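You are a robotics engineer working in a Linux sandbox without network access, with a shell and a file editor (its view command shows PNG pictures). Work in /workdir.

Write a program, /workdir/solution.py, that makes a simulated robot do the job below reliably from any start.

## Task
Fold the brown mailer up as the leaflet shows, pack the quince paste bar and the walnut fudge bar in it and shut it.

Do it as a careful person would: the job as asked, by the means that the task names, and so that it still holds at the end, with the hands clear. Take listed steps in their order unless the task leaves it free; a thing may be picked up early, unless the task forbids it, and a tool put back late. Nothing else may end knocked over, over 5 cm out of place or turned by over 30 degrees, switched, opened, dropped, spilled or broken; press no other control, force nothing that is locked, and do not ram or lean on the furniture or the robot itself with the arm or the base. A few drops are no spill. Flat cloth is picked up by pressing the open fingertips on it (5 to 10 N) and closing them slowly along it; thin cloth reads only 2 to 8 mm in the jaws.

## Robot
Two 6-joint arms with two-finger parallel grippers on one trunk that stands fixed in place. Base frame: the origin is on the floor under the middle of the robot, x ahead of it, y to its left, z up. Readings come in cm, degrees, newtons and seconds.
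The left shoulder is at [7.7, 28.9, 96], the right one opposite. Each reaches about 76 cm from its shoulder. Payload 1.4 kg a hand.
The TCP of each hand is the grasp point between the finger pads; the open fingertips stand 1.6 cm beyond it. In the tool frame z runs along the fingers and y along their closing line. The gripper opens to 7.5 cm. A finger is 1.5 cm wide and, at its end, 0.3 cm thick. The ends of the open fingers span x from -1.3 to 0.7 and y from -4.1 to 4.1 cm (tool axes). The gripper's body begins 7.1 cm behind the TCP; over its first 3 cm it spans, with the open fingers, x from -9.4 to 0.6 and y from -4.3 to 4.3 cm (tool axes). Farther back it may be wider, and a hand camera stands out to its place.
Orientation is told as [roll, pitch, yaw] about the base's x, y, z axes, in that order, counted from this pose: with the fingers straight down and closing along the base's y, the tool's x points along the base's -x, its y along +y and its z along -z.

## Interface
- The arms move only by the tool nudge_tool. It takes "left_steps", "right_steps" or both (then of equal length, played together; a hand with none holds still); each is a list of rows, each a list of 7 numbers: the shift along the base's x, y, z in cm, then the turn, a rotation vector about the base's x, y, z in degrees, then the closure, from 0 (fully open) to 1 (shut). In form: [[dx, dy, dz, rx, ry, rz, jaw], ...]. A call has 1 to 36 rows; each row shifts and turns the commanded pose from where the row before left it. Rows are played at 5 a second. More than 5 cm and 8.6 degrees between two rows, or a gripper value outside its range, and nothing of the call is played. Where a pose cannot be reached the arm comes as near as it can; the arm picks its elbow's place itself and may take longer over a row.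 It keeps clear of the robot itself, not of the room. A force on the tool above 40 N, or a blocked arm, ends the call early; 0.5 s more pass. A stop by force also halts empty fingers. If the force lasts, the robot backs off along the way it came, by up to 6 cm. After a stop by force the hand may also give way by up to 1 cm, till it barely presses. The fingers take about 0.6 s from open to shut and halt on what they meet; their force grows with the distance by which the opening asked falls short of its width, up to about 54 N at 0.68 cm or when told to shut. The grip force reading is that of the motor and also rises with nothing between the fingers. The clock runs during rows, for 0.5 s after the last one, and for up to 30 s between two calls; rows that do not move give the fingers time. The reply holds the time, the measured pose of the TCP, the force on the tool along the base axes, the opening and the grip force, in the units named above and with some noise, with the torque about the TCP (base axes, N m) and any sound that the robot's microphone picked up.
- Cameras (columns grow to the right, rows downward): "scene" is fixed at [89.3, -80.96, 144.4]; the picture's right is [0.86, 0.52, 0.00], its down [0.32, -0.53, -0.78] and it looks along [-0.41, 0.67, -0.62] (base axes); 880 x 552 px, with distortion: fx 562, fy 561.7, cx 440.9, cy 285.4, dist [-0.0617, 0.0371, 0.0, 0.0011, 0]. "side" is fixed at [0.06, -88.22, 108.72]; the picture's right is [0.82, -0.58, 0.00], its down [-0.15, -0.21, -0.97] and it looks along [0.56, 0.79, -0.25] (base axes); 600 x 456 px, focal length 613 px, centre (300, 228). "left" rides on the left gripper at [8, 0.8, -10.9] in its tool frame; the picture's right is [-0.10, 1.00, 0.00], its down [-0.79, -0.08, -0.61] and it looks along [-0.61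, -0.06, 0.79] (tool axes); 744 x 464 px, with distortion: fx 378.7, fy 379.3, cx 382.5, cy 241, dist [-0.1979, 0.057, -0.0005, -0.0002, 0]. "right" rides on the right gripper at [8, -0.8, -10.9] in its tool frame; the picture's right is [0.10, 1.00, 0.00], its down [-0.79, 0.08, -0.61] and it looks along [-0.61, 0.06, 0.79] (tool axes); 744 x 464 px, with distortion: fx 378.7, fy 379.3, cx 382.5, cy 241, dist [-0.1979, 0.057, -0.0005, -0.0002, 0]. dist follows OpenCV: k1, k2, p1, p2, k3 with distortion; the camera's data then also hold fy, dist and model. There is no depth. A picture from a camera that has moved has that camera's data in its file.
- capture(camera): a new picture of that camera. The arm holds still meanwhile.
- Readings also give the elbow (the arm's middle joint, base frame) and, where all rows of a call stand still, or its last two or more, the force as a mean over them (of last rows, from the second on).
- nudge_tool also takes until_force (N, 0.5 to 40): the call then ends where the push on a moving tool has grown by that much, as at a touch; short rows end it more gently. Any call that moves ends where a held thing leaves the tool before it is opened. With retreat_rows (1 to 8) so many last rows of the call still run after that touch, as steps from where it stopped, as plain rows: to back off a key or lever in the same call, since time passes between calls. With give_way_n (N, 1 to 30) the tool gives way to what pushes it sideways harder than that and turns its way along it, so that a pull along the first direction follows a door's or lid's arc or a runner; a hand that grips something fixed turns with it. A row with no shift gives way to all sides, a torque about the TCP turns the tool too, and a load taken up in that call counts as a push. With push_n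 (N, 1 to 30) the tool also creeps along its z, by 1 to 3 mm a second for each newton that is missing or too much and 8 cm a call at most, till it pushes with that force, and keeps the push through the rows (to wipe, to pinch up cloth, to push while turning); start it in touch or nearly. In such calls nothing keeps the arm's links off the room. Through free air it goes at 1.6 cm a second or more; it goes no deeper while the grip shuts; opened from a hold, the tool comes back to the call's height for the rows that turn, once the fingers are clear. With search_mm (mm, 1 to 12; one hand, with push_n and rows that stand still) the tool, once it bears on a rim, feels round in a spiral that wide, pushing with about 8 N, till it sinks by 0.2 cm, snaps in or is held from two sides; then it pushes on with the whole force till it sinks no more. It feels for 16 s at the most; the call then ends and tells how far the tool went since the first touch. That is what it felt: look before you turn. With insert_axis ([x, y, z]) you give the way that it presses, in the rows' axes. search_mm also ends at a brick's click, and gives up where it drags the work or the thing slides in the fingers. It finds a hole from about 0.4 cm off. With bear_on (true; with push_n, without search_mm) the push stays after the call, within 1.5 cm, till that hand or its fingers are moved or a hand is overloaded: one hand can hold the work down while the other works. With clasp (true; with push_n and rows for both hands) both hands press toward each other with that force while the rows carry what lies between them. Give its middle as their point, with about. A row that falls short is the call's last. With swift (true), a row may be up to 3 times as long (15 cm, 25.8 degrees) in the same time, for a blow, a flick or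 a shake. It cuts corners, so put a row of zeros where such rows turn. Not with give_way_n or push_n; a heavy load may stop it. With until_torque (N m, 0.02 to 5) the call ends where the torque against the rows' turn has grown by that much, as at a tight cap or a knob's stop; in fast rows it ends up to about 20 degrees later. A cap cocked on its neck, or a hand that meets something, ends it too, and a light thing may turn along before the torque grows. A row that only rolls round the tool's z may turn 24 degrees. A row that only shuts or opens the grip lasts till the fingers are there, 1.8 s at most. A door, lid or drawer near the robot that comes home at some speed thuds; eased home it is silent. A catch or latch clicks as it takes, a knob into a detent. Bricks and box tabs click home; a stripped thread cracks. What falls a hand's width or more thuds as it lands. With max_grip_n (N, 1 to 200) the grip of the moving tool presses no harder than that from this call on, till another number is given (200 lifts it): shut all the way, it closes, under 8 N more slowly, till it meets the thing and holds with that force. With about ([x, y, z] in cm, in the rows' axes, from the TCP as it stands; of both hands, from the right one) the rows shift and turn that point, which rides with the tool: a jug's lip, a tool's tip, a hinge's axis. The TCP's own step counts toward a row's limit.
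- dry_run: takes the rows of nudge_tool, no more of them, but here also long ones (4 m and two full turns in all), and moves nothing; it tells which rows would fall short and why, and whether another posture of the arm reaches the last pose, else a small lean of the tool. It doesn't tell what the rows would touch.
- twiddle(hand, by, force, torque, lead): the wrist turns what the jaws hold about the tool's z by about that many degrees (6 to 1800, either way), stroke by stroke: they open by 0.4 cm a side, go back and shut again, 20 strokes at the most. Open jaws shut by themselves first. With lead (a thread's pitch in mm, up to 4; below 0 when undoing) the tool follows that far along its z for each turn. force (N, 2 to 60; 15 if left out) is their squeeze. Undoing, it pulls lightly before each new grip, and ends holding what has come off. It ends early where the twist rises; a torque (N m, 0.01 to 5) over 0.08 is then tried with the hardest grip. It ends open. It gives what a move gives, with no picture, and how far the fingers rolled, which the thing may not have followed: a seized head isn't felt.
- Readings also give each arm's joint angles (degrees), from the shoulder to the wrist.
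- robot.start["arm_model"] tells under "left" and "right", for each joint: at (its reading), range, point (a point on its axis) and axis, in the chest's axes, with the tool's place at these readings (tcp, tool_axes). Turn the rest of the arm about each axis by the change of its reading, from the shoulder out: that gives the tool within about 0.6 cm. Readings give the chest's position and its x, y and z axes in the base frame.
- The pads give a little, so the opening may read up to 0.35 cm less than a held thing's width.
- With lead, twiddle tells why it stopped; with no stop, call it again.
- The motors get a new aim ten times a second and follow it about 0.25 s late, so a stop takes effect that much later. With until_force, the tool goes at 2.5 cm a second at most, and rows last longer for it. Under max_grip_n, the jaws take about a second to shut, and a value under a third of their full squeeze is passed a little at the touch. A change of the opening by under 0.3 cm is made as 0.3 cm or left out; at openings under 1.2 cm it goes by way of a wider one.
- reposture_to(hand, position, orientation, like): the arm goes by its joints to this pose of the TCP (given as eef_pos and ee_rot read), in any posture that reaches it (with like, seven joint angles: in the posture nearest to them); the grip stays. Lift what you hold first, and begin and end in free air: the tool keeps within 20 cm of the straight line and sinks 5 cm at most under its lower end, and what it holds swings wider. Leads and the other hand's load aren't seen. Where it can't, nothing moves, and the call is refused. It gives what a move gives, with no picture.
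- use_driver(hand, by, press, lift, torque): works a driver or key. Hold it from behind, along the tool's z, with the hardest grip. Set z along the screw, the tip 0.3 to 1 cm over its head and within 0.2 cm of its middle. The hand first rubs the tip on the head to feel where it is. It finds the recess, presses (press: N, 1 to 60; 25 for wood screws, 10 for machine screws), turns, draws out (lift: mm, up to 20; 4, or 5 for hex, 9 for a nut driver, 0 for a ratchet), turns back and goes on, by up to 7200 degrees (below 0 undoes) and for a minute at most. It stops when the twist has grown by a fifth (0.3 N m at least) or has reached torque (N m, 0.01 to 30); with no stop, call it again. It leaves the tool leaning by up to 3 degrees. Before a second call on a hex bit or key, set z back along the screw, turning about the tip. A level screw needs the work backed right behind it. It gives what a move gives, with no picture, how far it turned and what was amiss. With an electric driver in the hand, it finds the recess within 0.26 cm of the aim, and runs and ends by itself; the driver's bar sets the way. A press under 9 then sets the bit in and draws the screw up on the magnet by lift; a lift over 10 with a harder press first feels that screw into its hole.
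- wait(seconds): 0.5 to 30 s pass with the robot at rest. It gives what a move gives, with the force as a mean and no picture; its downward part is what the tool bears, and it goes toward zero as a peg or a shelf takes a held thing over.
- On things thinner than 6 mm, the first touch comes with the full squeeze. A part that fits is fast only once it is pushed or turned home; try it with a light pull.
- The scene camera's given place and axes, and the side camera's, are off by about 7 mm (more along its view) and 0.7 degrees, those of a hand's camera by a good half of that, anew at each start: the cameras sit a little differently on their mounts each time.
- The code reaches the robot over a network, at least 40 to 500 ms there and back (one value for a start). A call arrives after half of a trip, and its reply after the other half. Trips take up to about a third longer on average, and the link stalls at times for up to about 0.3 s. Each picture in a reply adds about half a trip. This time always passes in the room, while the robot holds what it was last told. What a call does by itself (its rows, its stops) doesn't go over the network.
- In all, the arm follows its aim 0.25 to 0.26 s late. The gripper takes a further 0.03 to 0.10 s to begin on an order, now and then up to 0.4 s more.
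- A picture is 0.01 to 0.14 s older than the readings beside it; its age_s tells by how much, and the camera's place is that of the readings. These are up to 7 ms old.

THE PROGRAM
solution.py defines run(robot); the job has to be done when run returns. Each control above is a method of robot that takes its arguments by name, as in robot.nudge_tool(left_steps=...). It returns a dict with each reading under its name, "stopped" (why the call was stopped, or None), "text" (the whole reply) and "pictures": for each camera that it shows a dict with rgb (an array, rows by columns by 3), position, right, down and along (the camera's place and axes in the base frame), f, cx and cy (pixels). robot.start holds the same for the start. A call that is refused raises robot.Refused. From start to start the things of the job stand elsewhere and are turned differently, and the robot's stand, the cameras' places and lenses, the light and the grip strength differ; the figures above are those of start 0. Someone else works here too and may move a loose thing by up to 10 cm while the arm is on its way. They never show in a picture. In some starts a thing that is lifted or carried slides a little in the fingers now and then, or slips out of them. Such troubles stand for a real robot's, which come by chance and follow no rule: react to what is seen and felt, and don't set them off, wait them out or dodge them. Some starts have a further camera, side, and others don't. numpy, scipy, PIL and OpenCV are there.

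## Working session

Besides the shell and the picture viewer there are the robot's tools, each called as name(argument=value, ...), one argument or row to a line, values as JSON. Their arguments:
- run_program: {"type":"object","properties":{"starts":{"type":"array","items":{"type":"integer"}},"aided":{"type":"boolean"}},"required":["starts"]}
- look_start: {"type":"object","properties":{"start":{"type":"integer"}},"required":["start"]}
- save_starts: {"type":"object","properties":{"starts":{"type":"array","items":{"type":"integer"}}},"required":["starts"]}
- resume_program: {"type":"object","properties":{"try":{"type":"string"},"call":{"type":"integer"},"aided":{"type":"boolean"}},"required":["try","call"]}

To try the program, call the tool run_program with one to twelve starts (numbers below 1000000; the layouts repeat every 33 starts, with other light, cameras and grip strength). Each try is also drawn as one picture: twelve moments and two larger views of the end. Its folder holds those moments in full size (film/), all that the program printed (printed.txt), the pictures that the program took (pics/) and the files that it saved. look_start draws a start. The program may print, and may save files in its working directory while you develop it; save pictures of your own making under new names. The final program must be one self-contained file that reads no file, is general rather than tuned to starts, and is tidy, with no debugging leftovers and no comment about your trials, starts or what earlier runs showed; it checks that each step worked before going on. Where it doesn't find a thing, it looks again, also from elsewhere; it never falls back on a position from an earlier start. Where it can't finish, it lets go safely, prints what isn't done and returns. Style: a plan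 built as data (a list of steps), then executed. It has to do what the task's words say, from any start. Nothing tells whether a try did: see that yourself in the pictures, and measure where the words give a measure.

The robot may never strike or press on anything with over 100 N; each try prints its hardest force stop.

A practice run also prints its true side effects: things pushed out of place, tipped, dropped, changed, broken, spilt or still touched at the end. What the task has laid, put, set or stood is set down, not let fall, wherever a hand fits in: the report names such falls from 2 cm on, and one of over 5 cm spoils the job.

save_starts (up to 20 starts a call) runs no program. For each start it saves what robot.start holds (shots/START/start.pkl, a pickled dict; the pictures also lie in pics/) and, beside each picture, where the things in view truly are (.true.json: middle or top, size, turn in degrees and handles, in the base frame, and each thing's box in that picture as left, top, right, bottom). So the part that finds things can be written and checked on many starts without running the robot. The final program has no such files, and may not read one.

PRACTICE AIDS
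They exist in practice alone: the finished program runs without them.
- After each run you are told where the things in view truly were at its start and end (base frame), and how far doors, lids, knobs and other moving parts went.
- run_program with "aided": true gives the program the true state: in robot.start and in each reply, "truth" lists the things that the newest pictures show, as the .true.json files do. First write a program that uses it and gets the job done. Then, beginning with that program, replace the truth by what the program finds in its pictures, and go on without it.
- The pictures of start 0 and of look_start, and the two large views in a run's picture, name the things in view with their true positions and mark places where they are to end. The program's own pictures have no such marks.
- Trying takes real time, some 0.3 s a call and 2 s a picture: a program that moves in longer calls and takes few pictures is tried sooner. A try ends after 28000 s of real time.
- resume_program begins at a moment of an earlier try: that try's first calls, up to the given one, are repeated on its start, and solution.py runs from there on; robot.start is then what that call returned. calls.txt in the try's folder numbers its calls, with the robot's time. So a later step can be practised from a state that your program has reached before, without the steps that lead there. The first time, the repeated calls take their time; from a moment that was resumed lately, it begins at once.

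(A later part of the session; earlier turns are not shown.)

```bash
cd /workdir; cat src/10_base.py src/20_mailer.py src/30_arm.py src/40_sight.py
```

```text
"""Fold the brown mailer, pack the two bars in it and shut it.

Lengths are in cm, angles in degrees, forces in N. The mailer's own axes are u (to its right), v (toward its lid)
and z (up from the table). A filter fits a hinged model of the mailer to its outline in the pictures and learns
the errors of the arms and cameras along with it. PLAN, at the end, lists the steps and the check on each.
"""
import re
from contextlib import suppress
from copy import copy
from dataclasses import dataclass, field, replace
from functools import partial
from itertools import product
from typing import Callable

import cv2
import numpy as np
from scipy.ndimage import map_coordinates
from scipy.spatial.transform import Rotation

TABLE = 74.0
HANDS = ("left", "right")
SIDE = {"left": -1, "right": 1}
OTHER = {"left": "right", "right": "left"}
UP = np.array([0.0, 0.0, 1.0])


class Trouble(Exception):
    """A step did not go as it should."""


class OutOfReach(Trouble):
    """A move was not begun, because a hand cannot follow it."""


# ---------------------------------------------------------------- geometry

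def vec(*values):
    return np.array(values, float)


def unit(vector):
    return vector / (np.linalg.norm(vector, axis=-1, keepdims=True) + 1e-12)


def sin(degrees):
    return np.sin(np.radians(degrees))


def cos(degrees):
    return np.cos(np.radians(degrees))


def turn(vector):
    return cv2.Rodrigues(np.radians(np.asarray(vector, float)))[0]


def turn_between(first, second):
    return Rotation.from_matrix(second @ first.T).as_rotvec(degrees=True)


def pose(position, axes):
    matrix = np.eye(4)
    matrix[:3, :3], matrix[:3, 3] = axes, position
    return matrix


def swing(pivot, vector):
    """The motion that turns about a point."""
    axes = turn(vector)
    return pose(pivot - axes @ pivot, axes)


def shifted(error):
    """The motion by a shift and a turn, given as six numbers."""
    return pose(error[:3], turn(error[3:6]))


def carry(matrix, points):
    return np.asarray(points, float) @ matrix[:3, :3].T + matrix[:3, 3]


def squared(axes):
    left, _, right = np.linalg.svd(np.asarray(axes, float))
    return left @ right


def wrap(degrees):
    return (degrees + 180) % 360 - 180


def fill(mask, pixels):
    cv2.fillPoly(mask, [np.round(pixels * 4).astype(np.int32)], 1, shift=2)


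# ---------------------------------------------------------------- the mailer

BOARD = 0.3
CREASE_STIFFNESS = 0.028        # N cm per degree, for each cm of crease


def both_halves(half):
    return half + [(-u, v) for u, v in reversed(half)]


@dataclass
class Panel:
    """A piece of the flat blank, hinged to its parent along u or v; `out` points away from the hinge."""
    parent: str
    hinge: float
    out: tuple
    corners: list

    def __post_init__(self):
        self.out = vec(*self.out, 0)
        self.axis = np.cross(self.out, UP)
        self.pivot = self.out * self.hinge + UP * BOARD / 2
        corners = np.array([(u, v, BOARD / 2) for u, v in self.corners])
        if np.cross(corners, np.roll(corners, -1, 0))[:, 2].sum() < 0:
            corners = corners[::-1]
        outward = corners @ self.out
        self.reach = outward.max() - self.hinge
        self.stiffness = CREASE_STIFFNESS * np.ptp(corners[outward < outward.min() + 0.01] @ self.axis)
        rim, along = [], []
        for a, b in zip(corners, np.roll(corners, -1, 0)):
            count = max(1, round(np.linalg.norm(b - a) / 0.45))
            rim += [a + (b - a) * (i + 0.5) / count for i in range(count)]
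            along += [unit(b - a)] * count
        self.rim, self.along = np.array(rim), np.array(along)
        self.shape = np.zeros((600, 600), np.uint8)
        fill(self.shape, 10 * corners[:, :2] + 300)

    def hides(self, eyes, points):
        """Whether the panel lies between eyes and points, both given as if the blank lay flat."""
        near, far = eyes[..., 2:] - BOARD / 2, points[..., 2:] - BOARD / 2
        crossing = points + (eyes - points) * far / (far - near)
        column, row = np.moveaxis(np.clip(10 * crossing[..., :2] + 300, 0, 599).astype(int), -1, 0)
        return ((near * far < 0) & (abs(far) > 0.2))[..., 0] & (self.shape[row, column] > 0)


def blank():
    panels = {
        "floor": Panel(None, 0, (0, 1), both_halves([(9.32, -5.65), (9.32, 5.65)])),
        "front wall": Panel("floor", 5.65, (0, -1), both_halves(
            [(0.3, -10.75), (0.85, -11.15), (1.07, -11.78), (9, -11.78), (9, -5.65)])),
        "back wall": Panel("floor", 5.65, (0, 1), both_halves([(9, 5.65), (9, 11.76)])),
        "lid": Panel("back wall", 11.76, (0, 1), both_halves([(8.22, 11.76), (8.22, 22.7)])),
        "tuck flap": Panel("lid", 22.7, (0, 1), both_halves(
            [(7.72, 22.7), (7.72, 26.2), (7.44, 27.2), (6.7, 27.93), (5.72, 28.22)])),
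    }
    ear = [(9, 5.97), (13.9, 5.97), (14.2, 6.25), (14.2, 10.03), (11.75, 11.39), (9, 11.59)]
    inner = [(16.1, 5.39), (22, 5.1), (22, 4.05), (22.27, 3.85), (22.27, 2.1), (22, 1.9)]
    wing = [(8.22, 12), (9.4, 12.36), (10.6, 13.1), (12.05, 14.72), (13.38, 16.75), (13.38, 20.3), (8.22, 22.1)]
    for side, s in SIDE.items():
        for name, parent, hinge, corners in (
                ("front ear", "front wall", 9, [(u, -v) for u, v in ear]),
                ("back ear", "back wall", 9, ear),
                ("outer wall", "floor", 9.32, [(9.32, -5.8), (15.42, -5.8), (15.42, 5.8), (9.32, 5.8)]),
                ("wall top", f"{side} outer wall", 15.42, [(15.42, -5.42), (16.1, -5.4), (16.1, 5.4), (15.42, 5.42)]),
                ("inner wall", f"{side} wall top", 16.1, inner + [(u, -v) for u, v in reversed(inner)]),
                ("wing", "lid", 8.22, wing)):
            panels[f"{side} {name}"] = Panel(parent, hinge, (s, 0), [(s * u, v) for u, v in corners])
    return panels


PANELS = blank()
CREASES = list(PANELS)[1:]


def panel_poses(place, angles):
    """Where each panel is carried to, for the mailer at (x, y, yaw) with these crease angles."""
    poses = {"floor": pose((place[0], place[1], TABLE), turn(UP * place[2]))}
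    for name, angle in zip(CREASES, angles):
        panel = PANELS[name]
        poses[name] = poses[panel.parent] @ swing(panel.pivot, panel.axis * angle)
    return poses


def hangs_on(name):
    """The creases between the floor and this panel."""
    return [] if name == "floor" else [name] + hangs_on(PANELS[name].parent)


def is_card(point):
    """Whether a point of the flat blank's plane lies on the blank or close by it."""
    return any(cv2.pointPolygonTest(panel.rim[:, :2].astype(np.float32), tuple(point[:2]), True) > -0.8
               for panel in PANELS.values())


# ---------------------------------------------------------------- the arms

TIP = vec(0, 0, 1.6)
CAMERA = vec(8, 0, -10.9)
FULL_OPENING = 7.5
FINGERS_DOWN = np.diag([-1.0, 1.0, -1.0])
JOINTS = [0, 1, 3, 4, 5, 6]
STIFFNESS = vec(80, 80, 80, 10, 10, 10)             # N m per radian
STRENGTH = vec(11.5, 11.5, 11.5, 2.8, 2.8, 2.8)     # N m
FLEX = 0.07                                         # the links' share in a joint's give, which its reading misses
FRICTION = vec(0.25, 0.6, 0.55, 0.5, 0.35, 0.3)     # degrees by which a joint trails its command
BALL = unit(np.array(list(product((-1, 0, 1), repeat=3)), float))
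# An arm's flaws: joint offsets, its foot's shift and turn, its camera's shift and turn.
FLAW_SPREAD = vec(1.5, 1.5, 1.5, 3, 3, 3, 1, 0.7, 0.5, 0.4, 0.4, 0.4, 0.3, 0.3, 0.3, 0.4, 0.4, 0.4)


def closure(opening):
    return 1 - opening / FULL_OPENING


def block(xs, ys, zs):
    return np.array(list(product(xs, ys, zs)), float)


def hand_parts(opening):
    """The fingers, the gripper's body, the wrist and the camera, each given by its corners in the tool's axes."""
    blade = [(0.7, 0, 1.6), (0.7, 0.3, 1.6), (-0.7, 0, 1.6), (-0.7, 0.3, 1.6), (-4.5, 0, -2), (-4.5, 1.2, -2)]
    finger = np.vstack([blade, block((0.9, -9), (0, 2.5), (-4.7, -6.5))]) + (0, opening / 2, 0)
    return [finger, finger * (1, -1, 1), block((0.9, -9.4), (-4.5, 4.5), (-6, -9)),
            block((-1.3, -7.3), (-3, 3), (-9, -24)), block((-1, 10), (-1.8, 1.8), (-9.5, -13.5))]


class Arm:
    """One arm: its kinematics, its last readings and its last command."""

    def __init__(self, name, start):
        model, chest = start["arm_model"][name], np.array(start["chest position"])
        self.name = name
        self.zero = np.array(model["at"])[JOINTS]
        self.limits = np.array(model["range"])[JOINTS].T
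        self.points = np.array(model["point"])[JOINTS] + chest
        self.axes = unit(np.array(model["axis"])[JOINTS])
        self.tool = pose(np.array(model["tcp"]) + chest, squared(np.array(model["tool_axes"]).T))
        self.flaws, self.asked = np.zeros(len(FLAW_SPREAD)), np.array(start[f"{name}_joint angles"])[JOINTS]
        self.read(start)
        self.jaw = round(closure(self.opening), 2)
        self.command, self.asked = self.reading, self.joints
        self.aim_here()

    def read(self, reply):
        tilt = Rotation.from_euler("xyz", reply[f"{self.name}_ee_rot"], degrees=True).as_matrix()
        joints = np.array(reply[f"{self.name}_joint angles"])[JOINTS]
        self.joints = joints - FLEX * (self.asked - joints)
        self.flex = self.chain(self.joints)[0] @ np.linalg.inv(self.chain(joints)[0])
        self.reading = self.flex @ pose(reply[f"{self.name}_eef_pos"], tilt @ FINGERS_DOWN)
        self.opening = reply[f"{self.name}_width"]
        self.force = np.array(reply[f"{self.name}_ft_force"])

    def aim_here(self):
        self.goal, self.lead = self.joints, np.zeros(6)
        self.aim = Aim(self.tip(), self.true_pose()[:3, :3], self.jaw)

    def chain(self, joints):
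        """The tool's pose, and a point on each joint's axis with that axis."""
        motion, points, axes = np.eye(4), [], []
        for point, axis, angle in zip(self.points, self.axes, joints - self.zero):
            points.append(motion[:3, :3] @ point + motion[:3, 3])
            axes.append(motion[:3, :3] @ axis)
            motion = motion @ swing(point, axis * angle)
        return motion @ self.tool, np.array(points), np.array(axes)

    def foot(self, flaws):
        return pose(flaws[6:9], np.eye(3)) @ swing(self.points[0], flaws[9:12])

    def correction(self, joints, flaws):
        """The motion from where the tool is read to where it is."""
        return self.foot(flaws) @ self.chain(joints + flaws[:6])[0] @ np.linalg.inv(self.chain(joints)[0])

    def true_pose(self):
        return self.correction(self.joints, self.flaws) @ self.reading

    def tip(self, at=TIP):
        return carry(self.true_pose(), at)

    def parts(self, whole):
        """Points on the hand's convex parts and, for the whole arm, on its links."""
        shares, tool = np.linspace(0, 1, 6)[:, None, None, None], self.true_pose()
        parts = [carry(tool, (part[:, None] * shares + part * (1 - shares)).reshape(-1, 3))
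                 for part in hand_parts(self.opening)]
        points = self.chain(self.joints + self.flaws[:6])[1]
        links = [(np.linspace(a, b, 4)[:, None] + 4.8 * BALL).reshape(-1, 3) for a, b in zip(points[:4], points[1:])]
        return parts + links if whole else parts[:3]

    def solve(self, aim, joints):
        """The joint readings that bring the tool truly to an aim, and by how far they miss it.

        Where the joints do not allow all, the tool's point is kept rather than its stance: 1 cm counts as 14 degrees.
        """
        target, (low, high) = np.linalg.inv(self.foot(self.flaws)) @ aim.pose(), self.limits + [[2], [-2]]
        for _ in range(40):
            tool, points, axes = self.chain(joints + self.flaws[:6])
            here = carry(tool, aim.at)
            gap = np.r_[carry(target, aim.at) - here, turn_between(tool[:3, :3], target[:3, :3]) / 14]
            slope = np.vstack([np.radians(np.cross(axes, here - points).T), axes.T / 14])
            slope *= np.where(gap @ slope > 0, joints < high, joints > low)
            step = np.linalg.solve(slope.T @ slope + 1e-4 * np.eye(6), gap @ slope)
            if abs(step).max() < 0.01:
                break
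            joints = np.clip(joints + step * min(1, 20 / abs(step).max()), low, high)
        return joints, np.linalg.norm(gap)

    def posture(self, aim):
        """Like solve, but from an easy posture that faces the aim."""
        x, y, _ = carry(aim.pose(), (0, 0, -18)) - self.points[0]
        easy = vec(self.zero[0], 15, 85, 50, 90, 0)
        now = self.chain(easy)[0][:3, 3] - self.points[0]
        easy[0] += self.axes[0, 2] * np.degrees(np.arctan2(y, x) - np.arctan2(now[1], now[0]))
        for share in (1 / 3, 2 / 3, 1):
            tool = self.chain(easy + self.flaws[:6])[0]
            easy, miss = self.solve(Aim(carry(tool, TIP), tool[:3, :3], 0).toward(aim, share), easy)
        return easy, miss

    def command_for(self, aim):
        """The joint angles to ask for, to take the arm on to an aim: they lead it by its friction and give."""
        goal, miss = self.solve(aim, self.goal)
        if miss > 1.5:
            raise OutOfReach(f"the {self.name} hand cannot reach {np.round(aim.point, 1)}")
        self.lead = np.clip(self.lead + 2 * (goal - self.goal), -FRICTION, FRICTION)
        self.goal = goal
        tool, points, axes = self.chain(goal)
        torque = np.cross(axes, carry(tool, aim.at) - points) @ aim.force / 100
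        torque /= max(1, abs(torque / STRENGTH).max())
        return np.clip(goal + self.lead + (1 + FLEX) * np.degrees(torque / STIFFNESS), *self.limits + [[1], [-1]])


@dataclass
class Aim:
    """Where a point of the tool is to be, how the tool stands, the jaws' closure and the push at that point."""
    point: np.ndarray
    axes: np.ndarray
    jaw: float
    force: np.ndarray = field(default_factory=lambda: np.zeros(3))
    at: np.ndarray = field(default_factory=TIP.copy)

    def pose(self):
        return pose(self.point - self.axes @ self.at, self.axes)

    def toward(self, other, share):
        def mix(a, b):
            return a + (b - a) * share
        return Aim(mix(carry(self.pose(), other.at), other.point),
                   turn(turn_between(self.axes, other.axes) * share) @ self.axes,
                   mix(self.jaw, other.jaw), mix(self.force, other.force), other.at)

    def moved(self, shift, force=(0, 0, 0)):
        return replace(self, point=self.point + shift, force=vec(*force))


# ---------------------------------------------------------------- seeing

# How a colour differs from the table's: the rise of its warmth, and the rise and fall of its greenness.
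COLOURS = {"brown": ((0, 0.4), (-0.15, -0.09, 0.09, 0.15)),
           "red": ((0.3, 0.6), (-3, -2, -0.3, -0.2)),
           "yellow": ((0.3, 0.55), (0.07, 0.12, 2, 3))}


class Picture:
    """A picture with its camera's lens and place, what the arms hide in it, and its colours."""

    def __init__(self, camera, shot, belief):
        self.camera = camera
        self.reading = pose(shot["position"], squared(np.stack([shot["right"], shot["down"], shot["along"]], 1)))
< truncated lines 361-453 >
...p.arange(-(half // step), half // step + 1)
                                       for half, step in zip(span, steps)])))

    places, steps = middle + grid(span, steps), vec(*steps)
    for _ in range(rounds):
        scores = np.concatenate([match(part) for part in np.array_split(places, 1 + len(places) // 2000)])
        order, steps = np.argsort(-scores), steps / 2
        best = places[order[0]], scores[order[0]]
        places = np.unique((places[order[:12], None] + grid(steps * 1.01, steps)).reshape(-1, 3), axis=0)
    return best


class Belief:
    """What is known, and how well, of the arms' flaws, the scene camera, the mailer's place and its creases."""
    FLAWS = {"left": slice(0, 18), "right": slice(18, 36)}
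    SCENE, PLACE, ANGLES = slice(36, 42), slice(42, 45), slice(45, 61)
    JITTER = {"left": slice(61, 67), "right": slice(67, 73), "scene": slice(73, 79)}

    def __init__(self, arms):
        self.arms = arms
        spread = np.r_[FLAW_SPREAD, FLAW_SPREAD, [0.8] * 6, [2, 2, 3], [0.2] * len(CREASES), [0.1] * 18]
        self.state, self.doubt = np.zeros(len(spread)), np.diag(spread ** 2)
        self.jitter = 1.0
        self.loose = []             # the creases that may have moved unnoticed

    @property
    def place(self):
        return self.state[self.PLACE]

    def index(self, crease):
        return self.ANGLES.start + CREASES.index(crease)

    def angle(self, crease):
        return self.state[self.index(crease)]

    def spread(self, crease):
        return self.doubt[self.index(crease), self.index(crease)] ** 0.5

    def poses(self, state=None):
        state = self.state if state is None else state
        return panel_poses(state[self.PLACE], state[self.ANGLES])

    def reset(self, where, values, spread):
        """Forget some of the state and put a guess in its stead."""
        self.state[where] = values
        self.doubt[where, :] = self.doubt[:, where] = 0
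        index = np.arange(len(self.state))[where]
        self.doubt[index, index] = np.square(spread)

    def guess(self, crease, angle, spread):
        self.reset(self.index(crease), angle, spread)

    def fix(self, crease, angle):
        self.guess(crease, angle, 0.3)
        self.loose = [name for name in self.loose if name != crease]

    def loosen(self, shift, yaw):
        """Allow for the mailer's having moved, and its bent creases."""
        self.doubt[self.PLACE, self.PLACE] += np.diag(vec(shift, shift, yaw) ** 2)
        for crease in self.loose:
            self.doubt[self.index(crease), self.index(crease)] += 2 * (abs(self.angle(crease)) > 5)

    def settle(self):
        """Stop learning the errors of the arms and cameras, which the flat blank shows best."""
        self.reset(slice(0, 42), self.state[:42].copy(), 0.001)
        self.jitter, self.loose = 2.0, [crease for crease in CREASES if "top" not in crease]

    def camera_place(self, picture, state):
        jitter = shifted(state[self.JITTER[picture.camera]])
        if picture.camera not in HANDS:
            return picture.reading @ shifted(state[self.SCENE]) @ jitter
        flaws = state[self.FLAWS[picture.camera]]
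        return picture.arm.correction(picture.arm.joints, flaws) @ picture.reading @ shifted(flaws[12:]) @ jitter

    def camera_slope(self, picture, state):
        """How the camera shifts and turns with each number of the state."""
        slope, numbers = np.zeros((6, len(state))), np.arange(len(state))
        here = self.camera_place(picture, state)
        for i in np.r_[numbers[self.FLAWS.get(picture.camera, self.SCENE)], numbers[self.JITTER[picture.camera]]]:
            there = self.camera_place(picture, state + 0.1 * (numbers == i))
            slope[:, i] = 10 * np.r_[there[:3, 3] - here[:3, 3], np.radians(turn_between(here[:3, :3], there[:3, :3]))]
        return slope

    def find(self, pictures, span, steps):
        """Search around the believed place for the mailer as it is now folded."""
        poses, views = self.poses(), []
        to_floor = np.linalg.inv(poses["floor"])
        inner, outer = (np.vstack([carry(poses[name], (panel.rim + np.cross(panel.along, UP) * gap)[1::4])
                                   for name, panel in PANELS.items() if panel.reach > 2]) for gap in (-1.3, 1.6))
        flat = abs(self.state[self.ANGLES]).max() < 10
        for picture in pictures:
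            free = np.array([not is_card(point) for point in carry(to_floor, outer)]) if flat \
                else sample(picture.outline(poses), picture.project(outer)) == 0
            views.append((picture, picture.card, carry(to_floor, inner[::2]), carry(to_floor, outer[free])))
        self.reset(self.PLACE, search(views, self.place, span, steps, 4)[0], (1, 1, 3))

    def edge_slopes(self, picture, camera_slope, poses, points, owners, normals):
        """By how many pixels each edge point moves outward with each number of the state."""
        pixels = picture.project(points)
        pull = np.stack([((picture.project(points + 0.01 * axis) - pixels) * normals).sum(1) * 100
                         for axis in np.eye(3)], 1)
        slopes = -np.c_[pull, np.cross(points - picture.place[:3, 3], pull)] @ camera_slope
        slopes[:, self.PLACE] = np.c_[pull[:, :2], np.radians(np.cross(points - poses["floor"][:3, 3], pull)[:, 2])]
        for name in set(owners):
            own = owners == name
            for crease in hangs_on(name):
                pivot, axis = carry(poses[crease], PANELS[crease].pivot), poses[crease][:3, :3] @ PANELS[crease].axis
                slopes[own, self.index(crease)] = np.radians(np.cross(points[own] - pivot, pull[own]) @ axis)
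        return slopes

    def fit(self, pictures):
        """Fit the state to the mailer's outline. Gives it with its doubt, and how many edge points are seen and met."""
        for camera, where in self.JITTER.items():
            self.reset(where, 0, self.jitter * (0.2 if camera == "scene" else 1) * np.repeat((0.07, 0.12), 3))
        state, sure = self.state.copy(), np.linalg.inv(self.doubt)
        views = [(picture, self.camera_slope(picture, state)) for picture in pictures]
        for reach in (48, 32, 20, 12, 8, 5, 4, 3):
            poses, edges = self.poses(state), []
            for picture, camera_slope in views:
                picture.place = self.camera_place(picture, state)
                points, owners, pixels, normals = silhouette(picture, poses)
                slopes = self.edge_slopes(picture, camera_slope, poses, points, owners, normals)
                leeway = np.minimum(reach, 3 + 3 * np.sqrt(((slopes @ self.doubt) * slopes).sum(1)))
                edges.append((slopes, *find_edges(picture.card, pixels, normals, leeway)))
            slopes, offsets, clear, found = map(np.concatenate, zip(*edges))
            start = state.copy()
            for softness in np.geomspace(max(1, reach / 2), max(0.8, reach / 10), 6):
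                misses = offsets - slopes @ (state - start)
                weights = found / (1 + (misses / softness) ** 2) / max(2, reach / 4) ** 2
                evidence = (slopes.T * weights) @ slopes
                state = start + np.linalg.solve(sure + evidence,
                                                slopes.T @ (weights * offsets) + sure @ (self.state - start))
        return state, np.linalg.inv(sure + evidence), clear.sum(), (found & (abs(misses) < 2)).sum()

    def scanned(self, pictures, state):
        """A copy of this belief, with each crease tried at all its angles and set where its edges are clearly seen."""
        trial, state, angles = copy(self), state.copy(), np.arange(-48, 150, 2.0)
        trial.state, trial.doubt = self.state.copy(), self.doubt.copy()
        for crease in self.loose:
            poses, index = self.poses(state), self.index(crease)
            scores = sum(edge_scores(picture, poses, crease, angles - state[index]) for picture in pictures)
            surprise = (angles - self.angle(crease)) / max(2, self.spread(crease))
            best = np.argmax(scores - np.minimum(surprise ** 2 / 2, 14))
            if scores[best] > 4 and (self.spread(crease) > 2.5 or abs(surprise[best]) > 4):
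                trial.guess(crease, angles[best], 2.5)
                state[index] = angles[best]
        return trial

    def learn(self, pictures):
        """Take up what the pictures show, if the mailer's outline is met in them."""
        state, doubt, seen, met = self.fit(pictures)
        if self.loose and met > 0.3 * seen:
            state, doubt, seen, met = self.scanned(pictures, state).fit(pictures)
        if met < max(50, 0.52 * seen):
            return False
        self.accept(state, doubt)
        return True

    def accept(self, state, doubt):
        self.state, self.doubt = state, (doubt + doubt.T) / 2
        for name, arm in self.arms.items():
            arm.flaws = state[self.FLAWS[name]].copy()

    def see_fingertips(self, picture):
        """Learn how a hand's camera sits on its mount from where it shows the two fingertips."""
        mount = np.arange(len(self.state))[self.FLAWS[picture.camera]][12:]
        for side in (-1, 1):
            corner = carry(picture.arm.reading, (0.62, side * (picture.arm.opening / 2 + 0.1), 1.58))
            expected = picture.project(corner, picture.reading @ shifted(self.state[mount]))
            seen = find_fingertip(picture, expected)
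            if seen is None:
                continue
            slopes = np.zeros((2, len(self.state)))
            for i, change in zip(mount, 0.1 * np.eye(6)):
                moved = picture.project(corner, picture.reading @ shifted(self.state[mount] + change))
                slopes[:, i] = 10 * (moved - expected)
            doubt = slopes @ self.doubt @ slopes.T + 2.5 ** 2 * np.eye(2)
            if (seen - expected) @ np.linalg.solve(doubt, seen - expected) < 12:
                gain = self.doubt @ slopes.T @ np.linalg.inv(doubt)
                self.accept(self.state + gain @ (seen - expected), self.doubt - gain @ slopes @ self.doubt)


def silhouette(picture, poses):
    """The mailer's edges that stand against the background: points, panels, pixels and outward normals."""
    points, owners, alongs, outs = [], [], [], []
    for (name, panel), face in product(PANELS.items(), (-1, 1)):
        axes, rim = poses[name][:3, :3], carry(poses[name], panel.rim + UP * face * BOARD / 2)
        out, sight = np.cross(panel.along, UP) @ axes.T, rim - picture.place[:3, 3]
        keep = ((sight * out).sum(1) * (sight @ axes[:, 2] * face) < 0) & (sight @ picture.place[:3, 2] > 3)
        points.append(rim[keep])
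        owners += [name] * keep.sum()
        alongs.append(panel.along[keep] @ axes.T)
        outs.append(out[keep] + axes[:, 2] * face)
    points, alongs, outs = np.vstack(points), np.vstack(alongs), np.vstack(outs)
    pixels = picture.project(points)
    normals = unit(picture.project(points + 0.05 * alongs) - pixels) @ [[0, 1], [-1, 0]]
    normals *= np.sign(((picture.project(points + 0.05 * outs) - pixels) * normals).sum(1, keepdims=True))
    free = sample(picture.outline(poses), pixels[:, None] + normals[:, None] * [[2.5], [4.5]], 1).max(1) < 0.5
    return points[free], np.array(owners)[free], pixels[free], normals[free]


def edge_scores(picture, poses, crease, turns):
    """For each further turn of a crease, how well the edges that it carries are seen, against card or background."""
    moving = [name for name in PANELS if crease in hangs_on(name)]
    pivot, axis = carry(poses[crease], PANELS[crease].pivot), poses[crease][:3, :3] @ PANELS[crease].axis
    spins = np.array([turn(axis * angle) for angle in turns])
    rims = np.concatenate([carry(poses[name], panel.rim + [0 * panel.along, 0.9 * panel.along,
                                                           0.8 * np.cross(UP, panel.along)])[:, ::2]
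                           for name, panel in PANELS.items() if name in moving], 1)
    points, ahead, within = (rims[:, None] - pivot) @ spins.swapaxes(1, 2) + pivot
    eye, hidden = picture.place[:3, 3], False
    for name, panel in PANELS.items():
        eyes, seen = (((eye - pivot) @ spins + pivot)[:, None], rims[0]) if name in moving else (eye, points)
        flatten = np.linalg.inv(poses[name])
        hidden = hidden | panel.hides(carry(flatten, eyes), carry(flatten, seen))
    pixels = picture.project(points)
    along = picture.project(ahead) - pixels
    across = pixels + np.arange(-3, 4)[:, None, None, None] * (unit(along) @ [[0, 1], [-1, 0]])
    shade, card = sample(picture.shade, across, np.nan), sample(picture.card, across, np.nan)
    step = np.maximum(abs(shade[2:] - shade[:-2]) / 0.15 * np.minimum(1, 1.5 * card.max(0)),
                      abs(card[2:] - card[:-2]) / 0.35)
    edge = (np.minimum(step, 1) * vec(0.6, 0.9, 1, 0.9, 0.6)[:, None, None]).max(0)
    bare = sample(picture.card, picture.project(within), np.nan) < 0.25
    facing = abs((unit(np.cross(ahead - points, within - points)) * unit(points - eye)).sum(-1))
    weights = np.minimum(1, np.linalg.norm(along, axis=-1) / 6) * np.minimum(1, facing / 0.25) * ~hidden
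    scores = np.nansum((edge - 0.35 - 0.5 * bare) * weights, 1)
    return np.where(points[..., 2].min(1) > TABLE - 0.8, scores, -np.inf)


def find_edges(card, pixels, normals, leeway):
    """Along each normal, the offset of the likeliest step from card to background; whether in view; whether found."""
    reach = int(leeway.max(initial=1)) + 5
    steps = np.arange(-reach, reach + 1)
    line = sample(card, pixels[:, None] + steps[:, None] * normals[:, None], np.nan)
    drop = (line[:, :-6] + line[:, 1:-5] + line[:, 2:-4] - line[:, 4:-2] - line[:, 5:-1] - line[:, 6:]) / 3
    steps, rows = steps[3:-3], np.arange(len(pixels))
    clear = np.isfinite(drop[:, reach - 3])
    drop = np.nan_to_num(drop)
    best = np.argmax(drop * np.clip(1 - 0.4 * (steps / leeway[:, None]) ** 2, 0, 1), 1).clip(1, len(steps) - 2)
    before, peak, after = drop[rows, best - 1], drop[rows, best], drop[rows, best + 1]
    offsets = steps[best] + np.clip(0.5 * (before - after) / np.minimum(before - 2 * peak + after, -1e-3), -1, 1)
    return offsets, clear, (peak > 0.35) & (abs(offsets) <= leeway)


def find_fingertip(picture, expected):
    """The top of the dark finger near a pixel, or None."""
    x, y = (expected - 25).astype(int)
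    patch = picture.smooth[y:y + 60, x:x + 51].max(2)
    dark, behind = np.percentile(patch[50:], 15), np.percentile(patch[:8], 20)
    _, labels = cv2.connectedComponents((patch < (dark + behind) / 2).astype(np.uint8))
    rows, columns = np.nonzero(labels == np.bincount(labels[-1][labels[-1] > 0], minlength=2).argmax())
    if behind < dark + 35 or not len(rows) or rows.min() == 0 or np.ptp(columns[rows <= rows.min() + 3]) > 12:
        return None
    return vec(x + columns[rows <= rows.min() + 2].mean(), y + rows.min() - 0.5)
```

```bash
cd /workdir; cat src/50_body.py src/55_looking.py; cat dev/rep.py; cat dev/t_bar5.py; cat dev/lg.sh; cat dev/tucks.py
```

```text
# ---------------------------------------------------------------- moving

class Body:
    """The robot with what it believes: moves the hands to true poses and takes pictures."""

    def __init__(self, robot):
        self.robot = robot
        self.arms = {name: Arm(name, robot.start) for name in HANDS}
        self.belief = Belief(self.arms)
        self.sounds, self.pictures = [], []
        self.depth = None               # how far from the robot the blank is to be folded
        self.bars = {}                  # each bar's place as last seen
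        self.done = set()               # what was heard or felt to be done

    def read(self, reply):
        for arm in self.arms.values():
            arm.read(reply)
        self.sounds.append(reply.get("heard", ""))

    def heard(self, sound):
        return sound in "".join(self.sounds)

    def wait(self, seconds):
        self.read(self.robot.wait(seconds=seconds))

    def picture(self, camera):
        reply = self.robot.capture(camera=camera)
        self.sounds.append(reply.get("heard", ""))
        return Picture(camera, reply["pictures"][camera], self.belief)

    def look(self, *cameras, shift=0.6, yaw=2.0):
        """Fit the belief to new pictures, searching if the mailer is not where it was. Gives how far it moved."""
        belief, before = self.belief, self.belief.place.copy()
        self.pictures = [self.picture(camera) for camera in ("scene",) + (cameras or HANDS)]
        belief.loosen(shift, yaw)
        if not belief.learn(self.pictures):
            belief.find(self.pictures, (14, 14, 45), (2, 2, 9))
            if not belief.learn(self.pictures):
                belief.reset(Belief.PLACE, before, (2, 2, 5))
                raise Trouble("the mailer is not to be seen")
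        return np.linalg.norm((belief.place - before) * (1, 1, 0.2))

    def regain(self):
        """A stop or a row that falls short shifts the robot's command: set it anew. The hands must be in free air."""
        for arm in self.arms.values():
            if np.linalg.norm(arm.tip(arm.aim.at) - arm.aim.point) > 0.6:
                tilt = Rotation.from_matrix(arm.command[:3, :3] @ FINGERS_DOWN).as_euler("xyz", degrees=True)
                self.read(self.robot.reposture_to(hand=arm.name, position=arm.command[:3, 3].tolist(),
                                                  orientation=tilt.tolist(), like=np.insert(arm.asked, 2, 0).tolist()))

    def reaches(self, routes, margin=2.5):
        for hand, route in routes.items():
            arm = self.arms[hand]
            joints = arm.posture(route[0])[0]
            for aim in route:
                joints, miss = arm.solve(aim, joints)
                ahead, _, height = carry(aim.pose(), CAMERA)
                cramped = ahead < np.interp(height, (85, 90), (20, 17))     # the camera would meet the trunk
                if miss > 0.05 or abs(joints - arm.limits).min() < margin or cramped:
                    return False
        return True

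    def travel(self, aims, pace=3.5, rest=0):
        """Go through free air, turning the tools the way round that their wrists allow; straight, where that can be."""
        def route(arm, aim, straight):
            last, vias = arm.posture(aim)[0], []
            for share in np.linspace(0, 1, 5 if straight else 9)[1:-1]:
                joints = arm.goal + (last - arm.goal) * share
                tool = arm.foot(arm.flaws) @ arm.chain(joints + arm.flaws[:6])[0]
                via = replace(arm.aim.toward(aim, share), axes=tool[:3, :3])
                joints, miss = arm.solve(via, joints)
                if not straight or miss > 0.1 or abs(joints - arm.limits).min() < 6:
                    via = replace(via, point=carry(tool, via.at))
                vias.append(via)
            return vias + [aim]

        try:
            self.move({hand: route(self.arms[hand], aim, True) for hand, aim in aims.items()}, pace, rest)
        except OutOfReach:
            self.move({hand: route(self.arms[hand], aim, False) for hand, aim in aims.items()}, pace, rest)

    def move(self, routes, pace=2.0, rest=0, **options):
        """Take hands through their aims in step with each other, by `pace` cm a row, and slow down at the end."""
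        routes = {hand: [route] if isinstance(route, Aim) else route for hand, route in routes.items()}
        arms = [self.arms[hand] for hand in routes]
        saved = [(arm.aim, arm.goal, arm.lead) for arm in arms]
        commands, legs = [], list(zip(*routes.values()))
        try:
            for number, leg in enumerate(legs, 1):
                count = max(rows_between(arm.aim, aim, pace) for arm, aim in zip(arms, leg))
                shares = np.arange(1, count + 1) / count
                for share in np.r_[shares[:-1], 1 - 0.25 / count, 1] if number == len(legs) else shares:
                    aims = [arm.aim.toward(aim, share) for arm, aim in zip(arms, leg)]
                    commands.append([(arm.command_for(aim), aim.jaw) for arm, aim in zip(arms, aims)])
                for arm, aim in zip(arms, leg):
                    arm.aim = aim
        except OutOfReach:
            for arm, state in zip(arms, saved):
                arm.aim, arm.goal, arm.lead = state
            raise
        self.play(arms, commands + commands[-1:] * rest, **options)

    def set_jaws(self, hand, opening):
        """Ask for an opening in one step: on something thin, how far it falls short of its width sets the squeeze."""
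        arm = self.arms[hand]
        arm.aim = replace(arm.aim, jaw=closure(opening))
        self.play([arm], [[(arm.asked, arm.aim.jaw)]] * 4, max_grip_n=200)

    def play(self, arms, commands, **options):
        """Send the hands' commands as rows, in as few calls as they fit in."""
        rows, states = {f"{arm.name}_steps": [] for arm in arms}, []
        for command in commands:
            goals = [arm.chain(joints)[0] for arm, (joints, _) in zip(arms, command)]
            steps = [np.r_[goal[:3, 3] - arm.command[:3, 3], turn_between(arm.command[:3, :3], goal[:3, :3])]
                     for arm, goal in zip(arms, goals)]
            parts = 1 + int(max(max(np.linalg.norm(step[:3]) / 4.9, np.linalg.norm(step[3:]) / 8.4) for step in steps))
            for arm, step, goal, (joints, jaw) in zip(arms, steps, goals, command):
                arm.command, arm.asked, arm.jaw = goal, joints, float(np.clip(jaw, 0, 1))
                rows[f"{arm.name}_steps"] += [[*(step / parts).tolist(), arm.jaw]] * parts
            states += [[(arm.command, arm.asked) for arm in arms]] * parts
        played, missed = 0, 0
        while played < len(states):
            reply = self.robot.nudge_tool(**{key: own[played:played + 36] for key, own in rows.items()}, **options)
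            short = next((reply[key] for key in reply if "out of reach" in key), "")
            last_row = re.search(r"row (\d+).*short by ([\d.]+)", short)
            played += int(last_row[1]) if last_row else 36
            missed += float(last_row[2]) if last_row else 0
            if reply["stopped"] or missed > 1.5:
                self.take_stop(reply, {} if reply["stopped"] else dict(zip(arms, states[played - 1])))
                if "held thing left" in str(reply["stopped"]):
                    return
                raise Trouble(f"the move was cut short ({reply['stopped'] or short})")
            self.read(reply)

    def take_stop(self, reply, short_row):
        """A row that falls short stays the command; after any other stop, both hands' commands are where they are."""
        for arm in short_row or self.arms.values():
            arm.asked = short_row[arm][1] if short_row else np.array(reply[f"{arm.name}_joint angles"])[JOINTS]
            arm.read(reply)
            arm.command = short_row[arm][0] if short_row else arm.reading
            arm.aim_here()
        self.read(reply)

    def trace(self, routes, pace=0.5, rest=0, leeway=4.0, most=(4, 4, 2.5)):
        """Push hands from aim to aim, and after each aim make up for what they fell short of it, up to `most`."""
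        leads = {hand: np.zeros(3) for hand in routes}
        for aims in zip(*routes.values()):
            self.move({hand: aim.moved(leads[hand], aim.force) for hand, aim in zip(routes, aims)}, pace, rest)
            for hand, aim in zip(routes, aims):
                miss = aim.point - self.arms[hand].tip(aim.at)
                if np.linalg.norm(miss) > leeway:
                    raise Trouble(f"the {hand} hand has strayed from its way")
                leads[hand] = np.clip(leads[hand] + 0.8 * miss, -vec(*most), most)

    def at(self, u, v, z):
        """A point given in the mailer's axes."""
        return carry(self.belief.poses()["floor"], (u, v, z))

    def way(self, u, v, z):
        """A direction given in the mailer's axes."""
        return turn(UP * self.belief.place[2]) @ vec(u, v, z)

    def panel(self, name, angles=()):
        """A panel's pose, with some creases at other angles than they are believed to be."""
        return panel_poses(self.belief.place, [dict(angles).get(c, self.belief.angle(c)) for c in CREASES])[name]

    def local(self, point):
        return carry(np.linalg.inv(self.belief.poses()["floor"]), point)


def rows_between(first, second, pace):
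    distance = np.linalg.norm(carry(first.pose(), second.at) - second.point)
    twist = np.linalg.norm(turn_between(first.axes, second.axes))
    return int(np.ceil(max(distance / pace, twist / 7, np.linalg.norm(second.force - first.force) / 4,
                           abs(second.jaw - first.jaw) * 3, 0.1)))


def leaning(lean, toward, camera):
    """A tool that leans from upright toward one level direction, with its camera toward another."""
    upright = np.stack([unit(camera), np.cross(-UP, unit(camera)), -UP], 1)
    return turn(np.cross(UP, unit(toward)) * lean) @ upright


def bearing(degrees):
    return vec(cos(degrees), sin(degrees), 0)


def pad(axes, toward, opening=FULL_OPENING):
    """The inner corner of the fingertip that lies toward a direction, in the tool's axes."""
    return TIP + (0, np.sign(axes[:, 1] @ toward) * opening / 2, 0)


def level(vector):
    return vector * (1, 1, 0)


def withdrawn(aim, distance):
    return aim.moved(-distance * aim.axes[:, 2])


def viewpoint(target, direction, distance, rise):
    """The aim at which a hand's camera sees a target, clear of the open fingers, from this direction and rise."""
    tool = leaning(70 - rise, direction, direction)
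    return Aim(target + distance * (cos(rise) * direction + sin(rise) * UP) + tool @ (TIP - CAMERA), tool, 0)


# ---------------------------------------------------------------- looking round

VIEWS = ((115, 45, 42), (135, 44, 52), (85, 38, 50))        # bearing, distance and rise of the hands' cameras


def watching(body, hand, side, distance, rise):
    """The aim from which a hand's camera overlooks the mailer."""
    middle, way = np.clip(body.at(0, 0, 3), (40, -10, 0), (47, 10, 100)), bearing(-SIDE[hand] * side)
    return viewpoint(middle + 4 * way, way, distance, rise)


def stand_back(body):
    """Take both hands clear of the mailer and look at it, from one side after another till it is seen."""
    for view in VIEWS:
        with suppress(Trouble):
            body.travel({hand: watching(body, hand, *view) for hand in HANDS}, rest=1)
            body.regain()
            return body.look()
    raise Trouble("the mailer is not to be seen")


def survey(body):
    """Find the flat blank on the table, and from close views of it learn the errors of the arms and cameras."""
    belief = body.belief
    for side, distance, rise in VIEWS:
        body.travel({hand: viewpoint(vec(44, 0, TABLE), bearing(-SIDE[hand] * side), distance + 7, rise)
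                     for hand in HANDS}, rest=1)
        pictures = [body.picture(camera) for camera in ("scene",) + HANDS]
        belief.reset(Belief.PLACE, (43, 0, 0), 1)
        belief.find(pictures, (21, 30, 180), (3, 3, 10))
        if belief.learn(pictures):
            break
    else:
        raise Trouble("the mailer is not to be seen")
    body.depth = np.clip(belief.place[0] - 3, 38, 43)
    middle = np.clip(body.at(0, 6, 0), (38, -4, 0), (46, 4, 100))
    for x, y, z, lean, toward, camera in ((-4, 15, 14, 5, 0, 180), (-2, 12, 10, 40, 90, 180), (2, 14, 9, 30, 160, 200),
                                          (0, 16, 15, 15, 90, 100), (-3, 13, 9, 35, 100, 110)):
        body.travel({hand: Aim(middle + (x, -s * y, z), leaning(lean, bearing(-s * toward), bearing(-s * camera)), 0)
                     for hand, s in SIDE.items()}, rest=2)
        pictures = [body.picture(hand) for hand in HANDS]
        for picture in pictures:
            belief.see_fingertips(picture)
        if not belief.learn(pictures):
            body.look()
    body.done.add("survey")
exec(open('/workdir/dev/pre.py').read())
import os
class Run:
    def __init__(s,name):
        r,k=name.split('_'); s.dir=f'/workdir/runs/{int(r):03d}_start{k}'; s.k=int(k)
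        s.pics,s.fits=pickle.load(open(s.dir+'/looks.pkl','rb'))
        s.files=sorted((f for f in glob.glob(s.dir+'/pics/*.png') if not os.path.basename(f).startswith('000')),key=lambda f:int(os.path.basename(f).split('_')[0]))[-len(s.pics):]
    def belief(s,i,data=None):
        p=s.pics[i]; arms={}
        for h,d in p['arms'].items():
            a=Arm.__new__(Arm); vars(a).update(d); arms[h]=a
        B=Belief(arms); B.state=p['state'].copy()
        if data: vars(B).update({k:(v.copy() if hasattr(v,'copy') else v) for k,v in data.items()})
        return B
    def rgb(s,i): return cv2.imread(s.files[i])[...,::-1]
    def picture(s,i):
        P=Picture(s.pics[i]['camera'],dict(s.pics[i]['shot'],rgb=s.rgb(i)),s.belief(i)); P.rgb=s.rgb(i); P.truth=s.pics[i]['truth']; return P
    def fit(s,n):
        f=s.fits[n]; return s.belief(f['pics'][0],f['belief']),[s.picture(i) for i in f['pics']]
def true_state(T):
    m=T['brown mailer']; return np.r_[m['centre'][:2],m['yaw']],np.array([T.get('brown mailer '+c.replace('wing','lid wing'),{'now':0})['now'] for c in CREASES])
def sheet(ims,cols=2,W=700,name='/workdir/view/s.jpg'):
    H=int(W*.627); out=[]
    for im in ims:
        if im.ndim==2: im=np.stack([im]*3,-1)
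        s=min(W/im.shape[1],H/im.shape[0]); im=cv2.resize(np.ascontiguousarray(im.astype(np.uint8)),None,fx=s,fy=s,interpolation=cv2.INTER_AREA if s<1 else cv2.INTER_CUBIC)[:H,:W]
        c=np.zeros((H,W,3),np.uint8); c[:im.shape[0],:im.shape[1]]=im; out.append(c)
    while len(out)%cols: out.append(out[0]*0)
    cv2.imwrite(name,np.vstack([np.hstack(out[i:i+cols]) for i in range(0,len(out),cols)])[...,::-1],[1,88])
def grey(like): return np.nan_to_num(like,nan=.3)*255
def draw(P,place,angles,colour=(0,255,0),im=None):
    im=P.rgb.copy() if im is None else im; poses=panel_poses(place,angles)
    for n,p in PANELS.items():
        for q in P.project(carry(poses[n],p.rim)): cv2.circle(im,tuple(int(x) for x in q),0,colour,-1)
    return im
def crop(P,im,place,half=17,z=6):
    c=P.project(vec(place[0],place[1],74+z)); r=int(half*P.focal[0]/np.linalg.norm(P.place[:3,3]-vec(place[0],place[1],78)))
    return cv2.getRectSubPix(np.ascontiguousarray(im),(int(2*r*1.3),int(2*r*1.3*.627)),tuple(map(float,c)))
exec(open('/workdir/dev/rep.py').read())
import re,sys,collections,inspect,textwrap
src=open('/workdir/src/65_bars.py').read(); a=src.index("    def sightings"); b=src.index("    def find(")
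exec(textwrap.dedent(src[a:b]).replace('def sightings','def raw').replace('and labelled ','').replace('+ doubt, place','+ doubt, place, np.mean(sample(likes[1], picture.project(label)) > 0.5)'))
good=[];bad=[]
for name in sys.argv[1:]:
    R=Run(name); lines=[l for l in open(R.dir+'/log.txt') if l.startswith(' bar ')]; done=set()
    for l in lines:
      for i in map(int,re.search(r'\[([\d, ]+)\]',l)[1].split(',')):
        if i in done: continue
        done.add(i); P=R.picture(i)
        for bar in (QUINCE,FUDGE):
            t=P.truth.get(bar.name)
            if not t: continue
            for d,p,lab in raw(bar,P):
                ok=np.linalg.norm(p[:2]-t['centre'][:2])<3
                (good if ok else bad).append(lab)
                if not ok or lab>.3: print(name,i,P.camera,bar.colour,'OK' if ok else 'FALSE','%.0f'%d,np.round(p),'label %.2f'%lab)
print(len(good),np.percentile(good,(50,90,99,100)),len(bad))
#!/bin/bash
# lg.sh RUN_START FROM TO [exclude regex]
r=${1%_*}; k=${1#*_}; f=$(printf "/workdir/runs/%03d_start%s/log.txt" $r $k)
sed -n "/^== $2/,/^== $3/p" $f | grep -a -v -E "${4:-stand_back|let_go}" | sed 's/-0\.0\b/0/g; s/ 0\.0\b/ 0/g; s/(0\.0\b/(0/g; s/,74\.[12] /,/; s/ t0)/)/; s/ True / /; s/  */ /g' | cut -c1-${C:-170}
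#!/usr/bin/env python3
"""tucks.py RUN...: (lid,tuck) along every (?:tuck_in|goes_in), with the box's shift"""
import sys,glob,re
for run in sys.argv[1:]:
  for f in sorted(glob.glob('/workdir/runs/%03d_start*/log.txt'%int(run))):
    st={}; out=None; M=None
    for l in open(f,errors='ignore'):
        m=re.search(r'M\((\S+?),(\S+?),\S+ y(-?\d+)',l)
        if m: M=tuple(map(float,m.groups()))
        if l.startswith('=='):
            if out: print(*out)
            out=[f.split('/')[-2][1:].replace('start',''),l.split()[1],'%d,%d|'%(st.get('lid',0),st.get('tuck',0))] if l.split()[1].startswith('18') else None; M0=M; continue
        for k,v in re.findall(r'(\w+)=(-?\d+)(?![/\d])',l): st[k]=int(v)
        w=l.split()
        if out and len(w)>2 and w[1]=='(?:tuck_in|goes_in)': out.append('%d,%d'%(st.get('lid',0),st.get('tuck',0))); n=len(out)
        if out and (l.startswith('END') or l.startswith('shut')): print(*out[:3],*out[5:],'d(%.1f %.1f %d)'%tuple(a-b for a,b in zip(M,M0))); out=None
```

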